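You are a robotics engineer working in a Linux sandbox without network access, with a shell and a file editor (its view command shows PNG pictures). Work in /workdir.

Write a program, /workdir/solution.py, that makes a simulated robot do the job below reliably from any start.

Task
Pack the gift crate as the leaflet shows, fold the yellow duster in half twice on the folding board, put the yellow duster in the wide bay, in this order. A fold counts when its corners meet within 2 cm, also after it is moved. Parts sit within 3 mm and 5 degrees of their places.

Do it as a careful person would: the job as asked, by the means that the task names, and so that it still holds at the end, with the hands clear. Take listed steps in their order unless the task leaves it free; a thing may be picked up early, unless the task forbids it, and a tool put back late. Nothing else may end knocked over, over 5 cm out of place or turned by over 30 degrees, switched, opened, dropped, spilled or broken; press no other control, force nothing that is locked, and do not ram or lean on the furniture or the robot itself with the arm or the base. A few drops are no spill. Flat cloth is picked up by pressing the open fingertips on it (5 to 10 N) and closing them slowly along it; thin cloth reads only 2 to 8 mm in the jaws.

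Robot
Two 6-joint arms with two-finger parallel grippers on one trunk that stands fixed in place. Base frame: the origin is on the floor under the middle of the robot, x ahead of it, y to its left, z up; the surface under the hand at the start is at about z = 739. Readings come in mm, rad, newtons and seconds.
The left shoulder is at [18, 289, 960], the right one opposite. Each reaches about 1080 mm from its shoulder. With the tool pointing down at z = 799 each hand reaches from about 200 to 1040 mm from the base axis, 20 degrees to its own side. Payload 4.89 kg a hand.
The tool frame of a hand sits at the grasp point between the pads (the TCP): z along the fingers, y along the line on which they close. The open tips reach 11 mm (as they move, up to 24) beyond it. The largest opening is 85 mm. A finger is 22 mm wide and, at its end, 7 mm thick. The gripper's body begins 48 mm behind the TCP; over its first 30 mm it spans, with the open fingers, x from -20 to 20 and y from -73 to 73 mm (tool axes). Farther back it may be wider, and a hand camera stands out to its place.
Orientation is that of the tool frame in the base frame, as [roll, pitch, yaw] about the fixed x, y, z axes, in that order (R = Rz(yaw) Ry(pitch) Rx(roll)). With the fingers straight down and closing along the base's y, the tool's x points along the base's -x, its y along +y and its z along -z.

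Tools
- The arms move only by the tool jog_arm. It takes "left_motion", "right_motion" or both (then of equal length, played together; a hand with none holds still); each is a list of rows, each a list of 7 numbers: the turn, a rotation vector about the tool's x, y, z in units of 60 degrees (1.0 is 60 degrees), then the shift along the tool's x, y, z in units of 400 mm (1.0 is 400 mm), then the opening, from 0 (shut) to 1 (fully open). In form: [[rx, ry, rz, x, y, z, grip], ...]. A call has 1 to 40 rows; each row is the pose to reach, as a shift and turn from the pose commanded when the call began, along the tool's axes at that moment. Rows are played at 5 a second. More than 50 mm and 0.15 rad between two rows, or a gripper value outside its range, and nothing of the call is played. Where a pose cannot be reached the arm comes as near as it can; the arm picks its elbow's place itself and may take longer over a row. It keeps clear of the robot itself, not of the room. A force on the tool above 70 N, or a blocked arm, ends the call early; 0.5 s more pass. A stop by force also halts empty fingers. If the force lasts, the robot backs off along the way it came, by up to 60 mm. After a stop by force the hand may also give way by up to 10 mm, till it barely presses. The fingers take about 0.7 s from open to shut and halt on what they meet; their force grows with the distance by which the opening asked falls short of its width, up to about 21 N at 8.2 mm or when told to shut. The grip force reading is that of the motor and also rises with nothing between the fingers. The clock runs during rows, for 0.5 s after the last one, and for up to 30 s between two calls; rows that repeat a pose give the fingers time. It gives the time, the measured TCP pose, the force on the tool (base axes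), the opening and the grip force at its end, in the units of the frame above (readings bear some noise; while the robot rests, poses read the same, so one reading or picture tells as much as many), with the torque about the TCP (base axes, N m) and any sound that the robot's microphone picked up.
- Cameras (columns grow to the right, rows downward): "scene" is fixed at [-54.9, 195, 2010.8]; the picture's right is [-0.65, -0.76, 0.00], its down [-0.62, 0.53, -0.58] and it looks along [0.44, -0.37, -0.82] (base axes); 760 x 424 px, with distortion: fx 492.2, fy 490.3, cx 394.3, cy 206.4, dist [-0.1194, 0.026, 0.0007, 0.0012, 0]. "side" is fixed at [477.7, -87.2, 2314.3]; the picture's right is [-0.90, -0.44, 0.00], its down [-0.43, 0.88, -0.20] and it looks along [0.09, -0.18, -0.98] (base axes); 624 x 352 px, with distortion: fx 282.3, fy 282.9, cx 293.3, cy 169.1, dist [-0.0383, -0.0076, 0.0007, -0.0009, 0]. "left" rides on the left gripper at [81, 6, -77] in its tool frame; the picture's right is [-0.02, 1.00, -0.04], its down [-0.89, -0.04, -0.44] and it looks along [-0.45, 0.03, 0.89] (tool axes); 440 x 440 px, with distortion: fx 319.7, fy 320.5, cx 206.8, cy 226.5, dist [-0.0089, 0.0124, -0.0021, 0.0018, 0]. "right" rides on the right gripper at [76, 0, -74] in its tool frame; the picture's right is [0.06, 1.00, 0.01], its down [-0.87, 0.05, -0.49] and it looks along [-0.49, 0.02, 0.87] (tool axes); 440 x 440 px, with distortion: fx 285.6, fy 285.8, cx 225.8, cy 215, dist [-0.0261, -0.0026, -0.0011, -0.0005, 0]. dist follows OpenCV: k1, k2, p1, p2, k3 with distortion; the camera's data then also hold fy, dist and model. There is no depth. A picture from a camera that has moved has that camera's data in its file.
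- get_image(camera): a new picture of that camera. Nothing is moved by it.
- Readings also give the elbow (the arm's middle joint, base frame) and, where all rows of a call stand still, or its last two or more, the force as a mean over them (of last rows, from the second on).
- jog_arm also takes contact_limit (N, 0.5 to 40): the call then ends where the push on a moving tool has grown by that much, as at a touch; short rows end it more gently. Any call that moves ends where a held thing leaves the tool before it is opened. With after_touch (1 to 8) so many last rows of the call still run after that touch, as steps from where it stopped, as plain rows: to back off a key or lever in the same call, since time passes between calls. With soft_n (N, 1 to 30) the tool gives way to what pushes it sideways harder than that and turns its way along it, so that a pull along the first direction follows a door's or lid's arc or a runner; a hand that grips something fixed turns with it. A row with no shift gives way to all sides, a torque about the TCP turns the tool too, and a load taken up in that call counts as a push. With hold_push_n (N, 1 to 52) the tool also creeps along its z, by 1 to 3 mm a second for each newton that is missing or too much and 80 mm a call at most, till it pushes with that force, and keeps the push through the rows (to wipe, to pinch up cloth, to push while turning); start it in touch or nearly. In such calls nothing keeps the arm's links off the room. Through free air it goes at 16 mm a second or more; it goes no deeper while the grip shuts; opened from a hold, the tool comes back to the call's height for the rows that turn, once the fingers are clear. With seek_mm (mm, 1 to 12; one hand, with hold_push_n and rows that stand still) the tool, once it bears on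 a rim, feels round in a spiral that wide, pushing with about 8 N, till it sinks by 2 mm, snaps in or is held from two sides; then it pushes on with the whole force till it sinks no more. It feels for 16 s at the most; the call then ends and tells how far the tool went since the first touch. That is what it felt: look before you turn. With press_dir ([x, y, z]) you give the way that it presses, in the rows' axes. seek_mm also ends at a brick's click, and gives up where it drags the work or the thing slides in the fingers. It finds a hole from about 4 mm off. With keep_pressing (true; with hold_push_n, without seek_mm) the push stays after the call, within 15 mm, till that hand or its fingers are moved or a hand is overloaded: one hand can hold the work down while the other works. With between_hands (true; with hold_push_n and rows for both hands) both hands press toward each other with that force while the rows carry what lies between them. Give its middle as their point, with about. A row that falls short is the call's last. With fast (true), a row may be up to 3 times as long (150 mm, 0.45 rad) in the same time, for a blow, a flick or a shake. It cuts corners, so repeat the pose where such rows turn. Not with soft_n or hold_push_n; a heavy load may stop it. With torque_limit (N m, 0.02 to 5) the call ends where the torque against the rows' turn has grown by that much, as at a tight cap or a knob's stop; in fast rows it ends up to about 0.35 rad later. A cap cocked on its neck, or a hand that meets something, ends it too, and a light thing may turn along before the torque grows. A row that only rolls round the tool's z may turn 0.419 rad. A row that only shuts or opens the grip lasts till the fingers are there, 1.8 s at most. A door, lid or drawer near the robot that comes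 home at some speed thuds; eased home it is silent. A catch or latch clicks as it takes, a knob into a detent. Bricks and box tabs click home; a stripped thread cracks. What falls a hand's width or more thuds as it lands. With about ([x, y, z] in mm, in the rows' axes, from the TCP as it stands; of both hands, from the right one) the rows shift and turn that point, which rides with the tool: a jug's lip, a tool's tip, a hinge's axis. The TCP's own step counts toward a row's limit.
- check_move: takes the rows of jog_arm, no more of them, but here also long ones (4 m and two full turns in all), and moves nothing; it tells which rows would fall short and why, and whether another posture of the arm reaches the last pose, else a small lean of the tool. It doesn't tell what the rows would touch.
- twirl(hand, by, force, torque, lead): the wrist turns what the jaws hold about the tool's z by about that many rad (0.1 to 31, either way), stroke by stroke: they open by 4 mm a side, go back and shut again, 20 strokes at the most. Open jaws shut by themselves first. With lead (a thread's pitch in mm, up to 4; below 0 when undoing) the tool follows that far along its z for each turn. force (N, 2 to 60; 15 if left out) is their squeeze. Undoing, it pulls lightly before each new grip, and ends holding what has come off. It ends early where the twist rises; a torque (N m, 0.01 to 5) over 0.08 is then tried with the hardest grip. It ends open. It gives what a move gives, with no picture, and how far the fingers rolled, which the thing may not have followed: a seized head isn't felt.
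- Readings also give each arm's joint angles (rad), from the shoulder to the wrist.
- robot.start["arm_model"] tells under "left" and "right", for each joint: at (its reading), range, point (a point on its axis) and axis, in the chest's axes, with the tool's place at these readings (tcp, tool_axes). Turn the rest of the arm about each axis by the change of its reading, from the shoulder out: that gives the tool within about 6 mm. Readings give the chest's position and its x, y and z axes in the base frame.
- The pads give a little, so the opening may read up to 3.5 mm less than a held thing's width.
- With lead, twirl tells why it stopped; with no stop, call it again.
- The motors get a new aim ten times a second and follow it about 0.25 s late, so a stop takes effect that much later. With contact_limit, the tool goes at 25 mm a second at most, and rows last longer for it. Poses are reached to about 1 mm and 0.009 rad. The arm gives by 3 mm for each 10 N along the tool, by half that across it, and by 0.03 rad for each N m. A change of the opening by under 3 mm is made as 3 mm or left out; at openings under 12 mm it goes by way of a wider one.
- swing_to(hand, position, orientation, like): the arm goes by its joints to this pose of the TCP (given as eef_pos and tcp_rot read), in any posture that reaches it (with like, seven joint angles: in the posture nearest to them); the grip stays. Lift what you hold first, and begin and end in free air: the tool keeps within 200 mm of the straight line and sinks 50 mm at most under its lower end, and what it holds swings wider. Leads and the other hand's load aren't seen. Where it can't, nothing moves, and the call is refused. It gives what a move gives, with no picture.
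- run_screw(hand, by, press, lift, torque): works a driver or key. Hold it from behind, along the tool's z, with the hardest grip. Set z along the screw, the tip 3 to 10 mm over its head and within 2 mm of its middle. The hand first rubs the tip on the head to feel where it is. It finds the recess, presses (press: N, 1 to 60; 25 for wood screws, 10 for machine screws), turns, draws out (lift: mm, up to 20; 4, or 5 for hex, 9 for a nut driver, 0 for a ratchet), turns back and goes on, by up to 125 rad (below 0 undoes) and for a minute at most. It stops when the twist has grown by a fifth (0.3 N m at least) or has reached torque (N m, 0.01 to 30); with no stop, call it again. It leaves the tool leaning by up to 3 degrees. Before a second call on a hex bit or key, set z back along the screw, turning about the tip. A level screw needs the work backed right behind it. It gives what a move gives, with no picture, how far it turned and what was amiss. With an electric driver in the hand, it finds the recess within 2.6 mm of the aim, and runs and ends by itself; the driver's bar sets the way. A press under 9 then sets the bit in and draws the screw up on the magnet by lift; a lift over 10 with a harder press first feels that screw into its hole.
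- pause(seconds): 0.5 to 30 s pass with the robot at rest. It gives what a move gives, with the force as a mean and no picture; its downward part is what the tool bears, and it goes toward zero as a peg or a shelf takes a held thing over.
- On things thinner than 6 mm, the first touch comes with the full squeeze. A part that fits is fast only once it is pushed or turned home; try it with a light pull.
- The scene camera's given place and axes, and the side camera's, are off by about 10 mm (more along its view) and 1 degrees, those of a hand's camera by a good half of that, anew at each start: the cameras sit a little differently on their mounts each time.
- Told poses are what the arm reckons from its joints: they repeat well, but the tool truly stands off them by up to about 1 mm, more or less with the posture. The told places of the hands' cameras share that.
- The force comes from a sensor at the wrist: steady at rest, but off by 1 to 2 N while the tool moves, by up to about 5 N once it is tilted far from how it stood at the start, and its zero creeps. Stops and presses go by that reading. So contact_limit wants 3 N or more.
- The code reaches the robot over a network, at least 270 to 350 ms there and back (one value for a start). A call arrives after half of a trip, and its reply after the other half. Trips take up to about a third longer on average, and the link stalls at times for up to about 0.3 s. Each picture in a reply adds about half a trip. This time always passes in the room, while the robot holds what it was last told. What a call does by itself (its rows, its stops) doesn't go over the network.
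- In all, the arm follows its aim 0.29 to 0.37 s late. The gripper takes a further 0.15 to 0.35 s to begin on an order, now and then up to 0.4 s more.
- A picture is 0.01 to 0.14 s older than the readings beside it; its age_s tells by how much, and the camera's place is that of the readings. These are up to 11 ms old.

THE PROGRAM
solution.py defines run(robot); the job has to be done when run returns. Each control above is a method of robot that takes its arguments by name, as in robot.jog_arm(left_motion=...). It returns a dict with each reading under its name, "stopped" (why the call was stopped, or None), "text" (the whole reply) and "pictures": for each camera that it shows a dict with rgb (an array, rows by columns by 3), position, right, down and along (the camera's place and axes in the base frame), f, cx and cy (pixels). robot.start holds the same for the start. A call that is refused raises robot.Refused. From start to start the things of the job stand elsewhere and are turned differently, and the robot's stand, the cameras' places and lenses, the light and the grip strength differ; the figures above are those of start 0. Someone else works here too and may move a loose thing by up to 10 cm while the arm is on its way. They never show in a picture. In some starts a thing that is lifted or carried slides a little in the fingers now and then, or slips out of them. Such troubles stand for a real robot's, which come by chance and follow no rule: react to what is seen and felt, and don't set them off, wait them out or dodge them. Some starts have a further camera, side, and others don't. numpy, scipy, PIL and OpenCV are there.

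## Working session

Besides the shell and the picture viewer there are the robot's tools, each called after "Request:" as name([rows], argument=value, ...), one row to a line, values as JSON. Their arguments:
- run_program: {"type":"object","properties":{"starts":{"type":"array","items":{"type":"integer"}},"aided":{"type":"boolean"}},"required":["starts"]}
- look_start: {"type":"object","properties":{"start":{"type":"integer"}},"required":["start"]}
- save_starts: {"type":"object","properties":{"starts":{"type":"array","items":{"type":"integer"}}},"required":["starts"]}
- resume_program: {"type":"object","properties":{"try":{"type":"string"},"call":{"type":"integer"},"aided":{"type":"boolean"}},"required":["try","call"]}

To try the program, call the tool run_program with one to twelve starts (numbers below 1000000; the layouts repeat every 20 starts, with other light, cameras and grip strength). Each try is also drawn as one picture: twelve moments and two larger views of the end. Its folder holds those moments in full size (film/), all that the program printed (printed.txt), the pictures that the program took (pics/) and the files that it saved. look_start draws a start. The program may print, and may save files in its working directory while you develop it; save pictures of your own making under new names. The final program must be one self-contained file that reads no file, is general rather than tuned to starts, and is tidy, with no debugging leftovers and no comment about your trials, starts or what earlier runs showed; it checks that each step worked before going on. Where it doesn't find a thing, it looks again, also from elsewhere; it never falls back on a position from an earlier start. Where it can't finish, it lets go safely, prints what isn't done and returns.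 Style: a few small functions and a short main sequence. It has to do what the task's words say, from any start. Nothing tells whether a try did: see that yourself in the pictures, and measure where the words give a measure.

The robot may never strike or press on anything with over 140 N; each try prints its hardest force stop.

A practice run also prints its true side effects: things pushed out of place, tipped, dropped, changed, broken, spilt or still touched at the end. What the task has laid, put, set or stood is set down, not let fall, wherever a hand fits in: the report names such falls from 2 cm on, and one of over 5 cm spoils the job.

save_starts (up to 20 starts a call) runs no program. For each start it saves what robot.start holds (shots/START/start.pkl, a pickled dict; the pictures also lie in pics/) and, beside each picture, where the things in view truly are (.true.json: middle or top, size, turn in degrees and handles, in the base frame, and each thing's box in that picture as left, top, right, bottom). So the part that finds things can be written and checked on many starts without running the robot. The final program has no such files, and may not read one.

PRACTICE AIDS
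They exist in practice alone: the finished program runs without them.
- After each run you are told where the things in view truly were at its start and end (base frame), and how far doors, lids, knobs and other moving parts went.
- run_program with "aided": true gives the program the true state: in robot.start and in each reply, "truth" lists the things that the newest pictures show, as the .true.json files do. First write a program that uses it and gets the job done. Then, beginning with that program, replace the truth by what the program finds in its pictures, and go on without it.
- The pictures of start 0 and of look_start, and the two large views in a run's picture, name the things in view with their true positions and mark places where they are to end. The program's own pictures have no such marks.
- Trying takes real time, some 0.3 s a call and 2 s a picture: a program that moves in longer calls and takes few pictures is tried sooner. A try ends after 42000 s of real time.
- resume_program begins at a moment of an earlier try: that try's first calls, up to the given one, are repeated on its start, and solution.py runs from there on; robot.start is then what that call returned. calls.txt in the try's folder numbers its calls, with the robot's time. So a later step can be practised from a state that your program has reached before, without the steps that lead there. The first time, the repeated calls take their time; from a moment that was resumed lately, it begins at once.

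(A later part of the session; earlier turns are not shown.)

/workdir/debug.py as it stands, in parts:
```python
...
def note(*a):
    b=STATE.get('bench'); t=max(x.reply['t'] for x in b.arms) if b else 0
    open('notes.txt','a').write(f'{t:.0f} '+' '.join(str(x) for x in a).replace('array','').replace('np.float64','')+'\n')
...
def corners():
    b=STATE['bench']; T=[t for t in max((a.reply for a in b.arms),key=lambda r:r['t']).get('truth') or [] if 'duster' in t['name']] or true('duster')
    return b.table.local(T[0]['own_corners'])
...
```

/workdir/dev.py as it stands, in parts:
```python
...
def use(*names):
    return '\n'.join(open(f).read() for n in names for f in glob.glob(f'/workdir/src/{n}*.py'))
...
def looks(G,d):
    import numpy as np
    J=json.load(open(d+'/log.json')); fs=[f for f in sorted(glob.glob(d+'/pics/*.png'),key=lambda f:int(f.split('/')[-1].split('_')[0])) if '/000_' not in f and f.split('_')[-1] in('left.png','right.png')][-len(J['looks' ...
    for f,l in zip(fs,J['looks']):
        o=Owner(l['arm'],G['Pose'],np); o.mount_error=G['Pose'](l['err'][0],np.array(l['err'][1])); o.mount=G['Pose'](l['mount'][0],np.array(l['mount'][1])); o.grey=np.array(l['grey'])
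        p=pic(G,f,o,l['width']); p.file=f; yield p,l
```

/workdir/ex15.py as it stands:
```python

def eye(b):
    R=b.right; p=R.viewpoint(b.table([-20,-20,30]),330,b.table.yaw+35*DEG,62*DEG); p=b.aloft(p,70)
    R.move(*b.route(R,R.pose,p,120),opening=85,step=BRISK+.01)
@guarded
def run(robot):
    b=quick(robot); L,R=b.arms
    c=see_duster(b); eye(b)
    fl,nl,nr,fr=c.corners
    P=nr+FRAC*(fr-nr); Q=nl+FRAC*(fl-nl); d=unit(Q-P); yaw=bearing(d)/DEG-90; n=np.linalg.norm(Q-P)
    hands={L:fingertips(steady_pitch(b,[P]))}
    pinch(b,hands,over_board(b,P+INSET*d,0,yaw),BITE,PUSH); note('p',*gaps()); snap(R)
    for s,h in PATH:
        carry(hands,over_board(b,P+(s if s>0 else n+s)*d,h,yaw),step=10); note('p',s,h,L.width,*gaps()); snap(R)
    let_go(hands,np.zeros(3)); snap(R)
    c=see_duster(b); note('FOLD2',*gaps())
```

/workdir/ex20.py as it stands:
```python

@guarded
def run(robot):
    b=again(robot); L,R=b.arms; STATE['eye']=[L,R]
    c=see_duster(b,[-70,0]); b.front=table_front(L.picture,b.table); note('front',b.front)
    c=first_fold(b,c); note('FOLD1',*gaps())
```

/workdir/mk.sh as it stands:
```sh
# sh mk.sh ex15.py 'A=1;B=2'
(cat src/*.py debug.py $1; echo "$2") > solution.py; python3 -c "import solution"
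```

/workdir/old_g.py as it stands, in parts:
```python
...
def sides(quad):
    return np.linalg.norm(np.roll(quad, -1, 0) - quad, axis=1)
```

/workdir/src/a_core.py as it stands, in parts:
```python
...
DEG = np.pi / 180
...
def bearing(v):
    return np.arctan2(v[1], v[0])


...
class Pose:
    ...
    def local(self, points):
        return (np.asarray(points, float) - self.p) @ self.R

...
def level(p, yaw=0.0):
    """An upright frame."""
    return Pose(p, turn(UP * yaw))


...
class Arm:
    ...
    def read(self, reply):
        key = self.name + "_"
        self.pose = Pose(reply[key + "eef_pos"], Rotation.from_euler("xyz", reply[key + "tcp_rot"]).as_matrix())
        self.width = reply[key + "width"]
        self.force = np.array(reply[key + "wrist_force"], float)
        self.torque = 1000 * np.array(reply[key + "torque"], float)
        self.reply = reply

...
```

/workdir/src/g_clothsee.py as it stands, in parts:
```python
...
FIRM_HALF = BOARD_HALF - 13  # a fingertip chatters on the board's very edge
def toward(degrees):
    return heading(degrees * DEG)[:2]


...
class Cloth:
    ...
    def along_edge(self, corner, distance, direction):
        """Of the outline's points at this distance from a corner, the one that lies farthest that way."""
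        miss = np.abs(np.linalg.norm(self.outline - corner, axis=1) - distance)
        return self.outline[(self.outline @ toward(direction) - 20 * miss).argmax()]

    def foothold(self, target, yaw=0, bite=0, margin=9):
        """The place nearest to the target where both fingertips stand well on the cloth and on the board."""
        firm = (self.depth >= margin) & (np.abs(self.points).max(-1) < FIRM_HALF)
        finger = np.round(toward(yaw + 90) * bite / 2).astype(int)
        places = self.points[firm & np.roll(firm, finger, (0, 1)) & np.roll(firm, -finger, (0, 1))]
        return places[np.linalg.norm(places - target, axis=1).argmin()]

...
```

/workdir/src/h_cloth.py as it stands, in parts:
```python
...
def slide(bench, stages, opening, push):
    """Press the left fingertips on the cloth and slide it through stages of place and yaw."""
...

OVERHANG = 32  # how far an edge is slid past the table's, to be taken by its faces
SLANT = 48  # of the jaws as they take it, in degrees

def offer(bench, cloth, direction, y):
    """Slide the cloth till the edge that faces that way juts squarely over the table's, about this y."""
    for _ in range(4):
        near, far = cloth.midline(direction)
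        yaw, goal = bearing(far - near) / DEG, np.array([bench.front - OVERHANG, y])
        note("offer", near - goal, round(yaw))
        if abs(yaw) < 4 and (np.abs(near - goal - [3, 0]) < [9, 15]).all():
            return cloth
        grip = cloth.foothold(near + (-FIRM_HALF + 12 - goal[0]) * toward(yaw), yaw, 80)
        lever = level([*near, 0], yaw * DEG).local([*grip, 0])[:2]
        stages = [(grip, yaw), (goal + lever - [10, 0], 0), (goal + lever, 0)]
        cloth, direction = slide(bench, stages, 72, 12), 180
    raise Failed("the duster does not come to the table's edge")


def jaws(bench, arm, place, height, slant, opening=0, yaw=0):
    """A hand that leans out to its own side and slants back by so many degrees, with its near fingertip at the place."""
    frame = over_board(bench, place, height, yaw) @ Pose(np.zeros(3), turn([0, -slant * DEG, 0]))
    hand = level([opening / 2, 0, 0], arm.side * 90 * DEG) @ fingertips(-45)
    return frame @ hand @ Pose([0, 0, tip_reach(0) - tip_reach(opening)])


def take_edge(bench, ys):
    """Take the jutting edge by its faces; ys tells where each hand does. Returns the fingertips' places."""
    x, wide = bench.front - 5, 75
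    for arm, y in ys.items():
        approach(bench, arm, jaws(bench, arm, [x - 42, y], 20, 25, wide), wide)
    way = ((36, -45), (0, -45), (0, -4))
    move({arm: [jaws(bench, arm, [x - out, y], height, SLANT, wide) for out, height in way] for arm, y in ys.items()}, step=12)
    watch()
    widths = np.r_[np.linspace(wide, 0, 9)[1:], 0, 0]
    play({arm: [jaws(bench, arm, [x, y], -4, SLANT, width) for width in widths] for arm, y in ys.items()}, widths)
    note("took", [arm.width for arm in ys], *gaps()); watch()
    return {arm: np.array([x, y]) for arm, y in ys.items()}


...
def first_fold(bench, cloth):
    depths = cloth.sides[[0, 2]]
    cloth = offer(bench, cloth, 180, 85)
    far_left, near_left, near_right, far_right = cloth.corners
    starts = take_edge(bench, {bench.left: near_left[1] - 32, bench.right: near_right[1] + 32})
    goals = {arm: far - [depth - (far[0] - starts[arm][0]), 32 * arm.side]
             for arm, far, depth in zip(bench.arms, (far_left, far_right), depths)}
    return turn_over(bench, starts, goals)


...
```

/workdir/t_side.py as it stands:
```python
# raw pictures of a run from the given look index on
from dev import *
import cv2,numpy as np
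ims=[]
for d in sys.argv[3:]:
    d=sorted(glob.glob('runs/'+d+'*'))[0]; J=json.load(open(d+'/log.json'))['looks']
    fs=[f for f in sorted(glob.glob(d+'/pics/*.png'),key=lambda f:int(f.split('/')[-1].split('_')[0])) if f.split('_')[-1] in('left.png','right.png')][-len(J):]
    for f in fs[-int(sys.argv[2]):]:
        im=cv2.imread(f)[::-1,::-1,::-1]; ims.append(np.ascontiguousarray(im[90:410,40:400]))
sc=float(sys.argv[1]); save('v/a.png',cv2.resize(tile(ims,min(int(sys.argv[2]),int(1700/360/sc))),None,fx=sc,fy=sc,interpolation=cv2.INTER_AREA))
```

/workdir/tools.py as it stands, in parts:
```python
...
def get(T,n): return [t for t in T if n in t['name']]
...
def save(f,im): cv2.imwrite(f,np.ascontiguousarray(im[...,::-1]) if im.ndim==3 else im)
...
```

View /workdir/v/a.png

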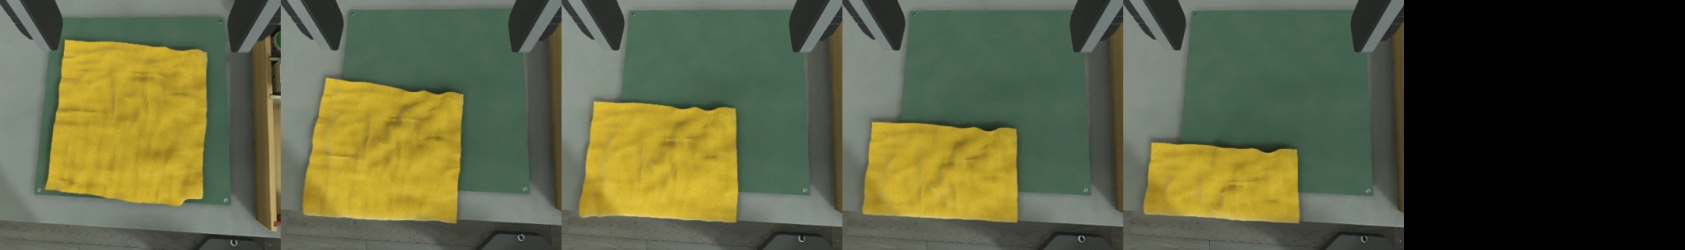

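```bash
cd /workdir && python3 - <<'E'
from dev import *
exec(use('a_','b_','c_','g_'))
ims=[]
for p,l in looks(globals(),'runs/049_start53'):
    table=level(l['table'][:3],l['table'][3]); T=get(l['truth'],'duster'); print(table.local(T[0]['own_corners']).round().tolist())
print(T[0])
fs=sorted(glob.glob('runs/047_start53/pics/*right.png'))+sorted(glob.glob('runs/043_start13/pics/*right.png'))
a=cv2.imread(fs[0])[::-1,::-1,::-1][240:390,130:330]; b=cv2.imread(fs[-3])[::-1,::-1,::-1][210:360,130:330]
save('v/a.png',cv2.resize(np.hstack([a,b]),None,fx=3.5,fy=3.5,interpolation=cv2.INTER_CUBIC))
E
```

```text
[[90.0, -126.0, 6.0], [-142.0, -101.0, 6.0], [-150.0, 139.0, 6.0], [109.0, 127.0, 6.0]]
[[-3.0, -54.0, 9.0], [-200.0, -40.0, -42.0], [-216.0, 211.0, -30.0], [22.0, 188.0, 1.0]]
[[-26.0, -41.0, 9.0], [-196.0, -42.0, -75.0], [-212.0, 211.0, -76.0], [-21.0, 206.0, 1.0]]
[[-61.0, -40.0, 8.0], [-196.0, -41.0, -109.0], [-205.0, 208.0, -115.0], [-56.0, 207.0, 1.0]]
[[-94.0, -39.0, 7.0], [-197.0, -44.0, -143.0], [-203.0, 209.0, -149.0], [-91.0, 206.0, 1.0]]
{'name': 'yellow duster', 'centre': [389.0, 570.0, 705.0], 'corners': [[501.0, 472.0, 754.0], [450.0, 712.0, 748.0], [334.0, 688.0, 697.0], [388.0, 438.0, 630.0]], 'top_z': 763.0, 'own_corners': [[501.0, 472.0, 754.0], [402.0, 445.0, 604.0], [340.0, 690.0, 598.0], [450.0, 712.0, 748.0]], 'lies_open': 0.45}
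```

View /workdir/v/a.png

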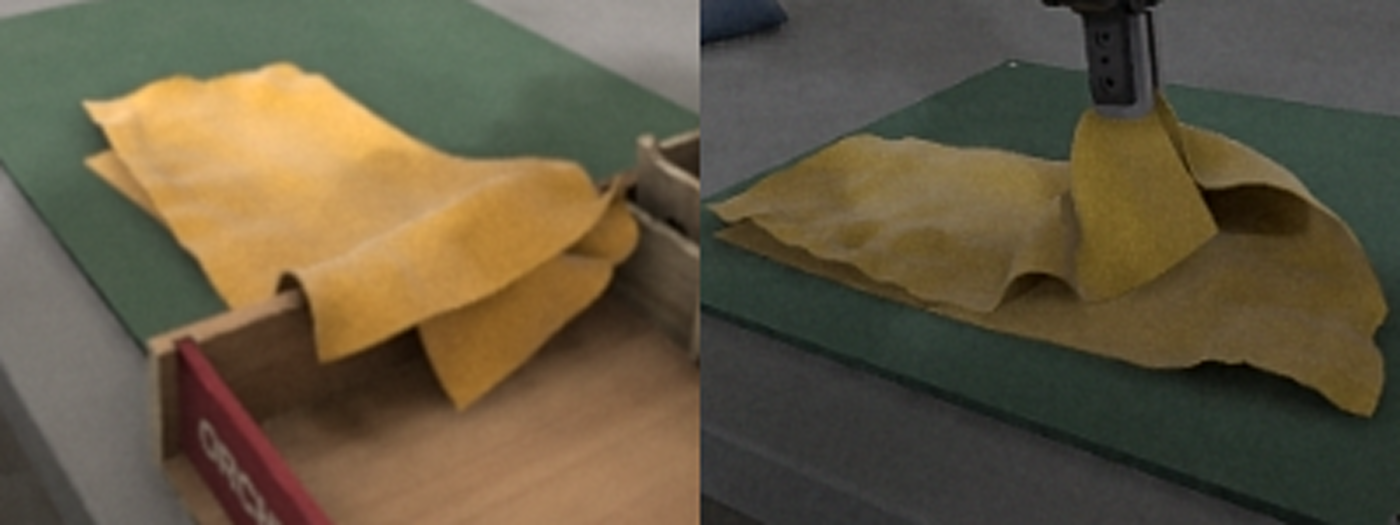

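```bash
cd /workdir; python3 - <<'E'
s=open('/workdir/src/h_cloth.py').read()
i=s.index('def offer('); j=s.index('def jaws(')
s=s[:i]+'''def slide_edge(bench, cloth, left, right, goal):
    """Slide the cloth till the line between two of its points lies along the table's edge with its middle at the goal."""
    middle, yaw = (left + right) / 2, bearing(left - right) / DEG - 90
    grip = cloth.foothold(middle + (16 - FIRM_HALF - goal[0]) * toward(yaw), yaw, 80)
    end = goal + level([*middle, 0], yaw * DEG).local([*grip, 0])[:2]
    note("edge", middle - goal, round(yaw))
    return slide(bench, [(grip, yaw), (end - [6, 0], 0), (end, 0)], 72, 12)


def near_edge(cloth, inset):
    left, right = cloth.corners[1:3]
    return cloth.along_edge(left, inset, 225), cloth.along_edge(right, inset, 135)


def offer(bench, cloth, y):
    """Slide the cloth till its near edge juts squarely over the table's, about this y."""
    cloth = slide_edge(bench, cloth, *near_edge(cloth, 32), [bench.front + 14, y])
    return slide_edge(bench, cloth, *near_edge(cloth, 32), [bench.front - OVERHANG, y])


'''+s[j:]
s=s.replace("OVERHANG = 32","OVERHANG = 18").replace("bench.front - 5, 75","bench.front - 4, 60").replace("((36, -45), (0, -45), (0, -4))","((36, -38), (0, -38), (0, -4))")
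s=s.replace('''    depths = cloth.sides[[0, 2]]
    cloth = offer(bench, cloth, 180, 85)''','''    cloth = offer(bench, cloth, 85)''')
s=s.replace('''    goals = {arm: far - [depth - (far[0] - starts[arm][0]), 32 * arm.side]
             for arm, far, depth in zip(bench.arms, (far_left, far_right), depths)}''','''    goals = {arm: far - [OVERHANG - 4, 32 * arm.side] for arm, far in zip(bench.arms, (far_left, far_right))}''')
open('/workdir/src/h_cloth.py','w').write(s)
E
sh mk.sh ex20.py 'TURN=((.2,48,20),(.5,92,-10),(.8,50,-30),(1,16,-35))'
```

```text
(no output)
```

Request:
resume_program(try="046_start53", call=371, aided=true)

```text
start 53: the program ran to its end; ended at 772 s after 38 calls; force stops 0; side effects: duster is still touched; picture: runs/050_start53/film.png
truly, at the start (base frame, mm): long pale divider middle [829.0, 63.0, 772.0], turned -77.0 degrees; short dark divider middle [761.0, 48.0, 772.0], turned -77.0 degrees; long pale divider middle [727.0, 40.0, 772.0], turned 103.0 degrees; short dark divider middle [795.0, 55.0, 772.0], turned -77.0 degrees; name board middle [863.0, 71.0, 772.0], turned 103.0 degrees; feed bottle middle [584.0, -3.0, 792.0], turned 75.0 degrees; twine spool middle [658.0, -40.0, 780.0], turned 153.0 degrees; oil bottle middle [597.0, -100.0, 792.0], turned 27.0 degrees; seedling pot middle [533.0, -33.0, 779.0], turned -76.0 degrees; wax jar middle [559.0, 80.0, 779.0], turned -110.0 degrees; seedling pot middle [660.0, 96.0, 779.0], turned 20.0 degrees; yellow duster middle [571.0, 527.0, 769.0], its own corners [[622.0, 634.0, 770.0], [665.0, 566.0, 757.0], [501.0, 420.0, 753.0], [473.0, 575.0, 753.0]], 37% lying open; folding board top [583.0, 531.0, 752.0], turned -77.0 degrees; wide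 bay top [562.0, 227.0, 753.0], turned -79.0 degrees; gift crate middle [621.0, 238.0, 771.0], turned -79.0 degrees
truly, at the end (base frame, mm): long pale divider middle [652.0, 244.0, 773.0], turned -79.0 degrees; short dark divider middle [710.0, 226.0, 773.0], turned 11.0 degrees; long pale divider middle [710.0, 255.0, 773.0], turned 101.0 degrees; short dark divider middle [700.0, 282.0, 773.0], turned 11.0 degrees; name board middle [477.0, 213.0, 773.0], turned 101.0 degrees; feed bottle middle [728.0, 317.0, 798.0], turned 99.0 degrees; twine spool middle [740.0, 260.0, 786.0], turned -177.0 degrees; oil bottle middle [750.0, 205.0, 798.0], turned 56.0 degrees; seedling pot middle [670.0, 306.0, 785.0], turned 10.0 degrees; wax jar middle [681.0, 249.0, 785.0], turned -145.0 degrees; seedling pot middle [691.0, 195.0, 785.0], turned 11.0 degrees; yellow duster middle [505.0, 578.0, 777.0], its own corners [[622.0, 478.0, 755.0], [493.0, 472.0, 841.0], [461.0, 701.0, 851.0], [590.0, 710.0, 750.0]], 56% lying open; folding board top [583.0, 531.0, 752.0], turned -77.0 degrees; wide bay top [562.0, 227.0, 753.0], turned -79.0 degrees; gift crate middle [621.0, 238.0, 771.0], turned -79.0 degrees; blue work shorts middle [501.0, 1044.0, 774.0], its own corners (two of the hem, then the upper outer ends) [[562.0, 1013.0, 748.0], [519.0, 1113.0, 748.0], [518.0, 1108.0, 787.0], [570.0, 1071.0, 749.0]], the middle of its top edge [481.0, 1130.0, 778.0], 25% lying open
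```

```bash
cd /workdir; cut -c1-190 runs/050*/notes.txt | grep -v 'snap\|None\|insist slide'; python3 t_side.py 0.78 12 050
```

```text
711   see 0.94 [273. 261.] 1.067 -2 [262 252 241 255]
711 front -205.0
711 edge [ 33.54 -72.5 ] -2
722   load 2 [13.  1.]
732   see 0.9 [273. 258.] 1.041 -11 [268 255 241 237]
732 edge [32.6  5.5] -5
741   load 1 [14. -2.]
750   see 0.88 [269. 261.] 1.028 -6 [264 259 230 237]
766 took [1.6, 1.6] [231, 264, 244, 232, 361, 324] [[23, -58, 8], [-207, -30, -2], [-216, 214, 3], [46, 174, 3]]
769 p 0.2 [1.6, 1.6] [193, 216, 238, 233, 324, 299] [[22, -59, 8], [-166, -34, 45], [-162, 204, 56], [46, 174, 3]]
772 p 0.5 [1.6, 1.6] [155, 164, 231, 234, 291, 272] [[25, -60, 8], [-102, -37, 94], [-84, 193, 104], [45, 174, 3]]
772 CRASH [('run', 1612), ('first_fold', 1484), ('turn_over', 1468), ('within_reach', 1316)] Failed("the work lies out of the right hand's reach")
```

View /workdir/v/a.png

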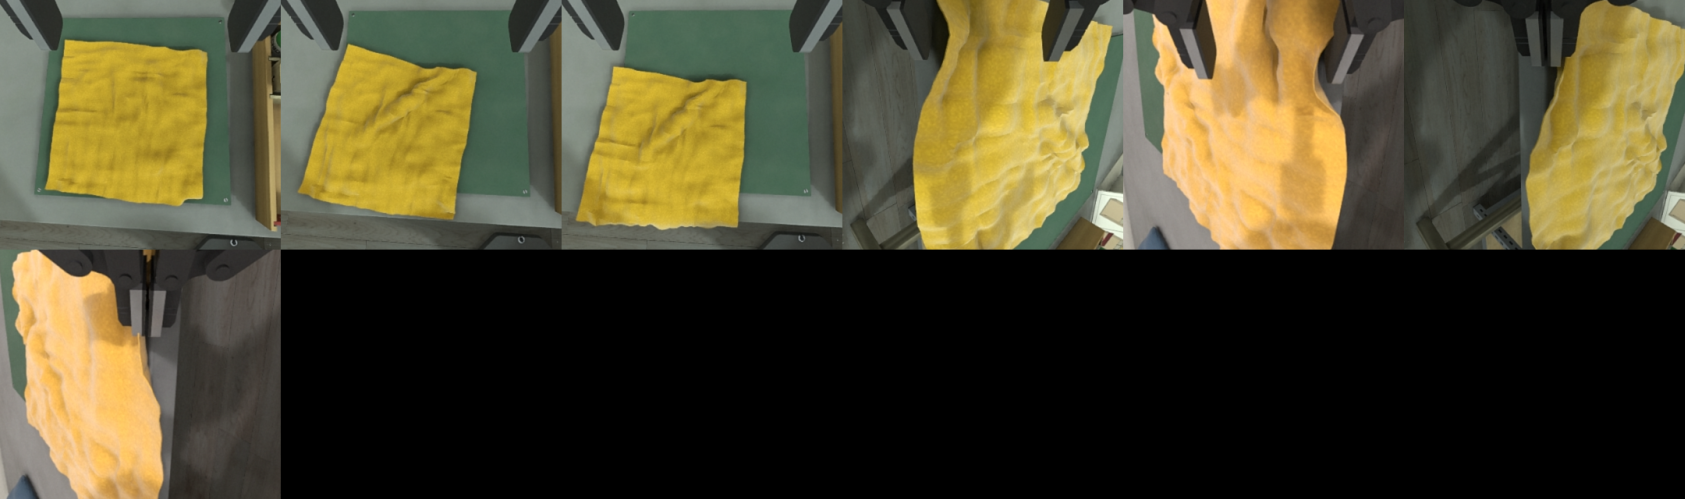

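```bash
cd /workdir && wc -l src/*.py debug.py && cat mk.sh
```

```text
  330 src/a_core.py
   52 src/b_calib.py
  109 src/c_vision.py
  213 src/d_things.py
  117 src/e_bench.py
  353 src/f_pack.py
   69 src/g_clothsee.py
  256 src/h_cloth.py
  107 debug.py
 1606 total
# sh mk.sh ex15.py 'A=1;B=2'
(cat src/*.py debug.py $1; echo "$2") > solution.py; python3 -c "import solution"
```

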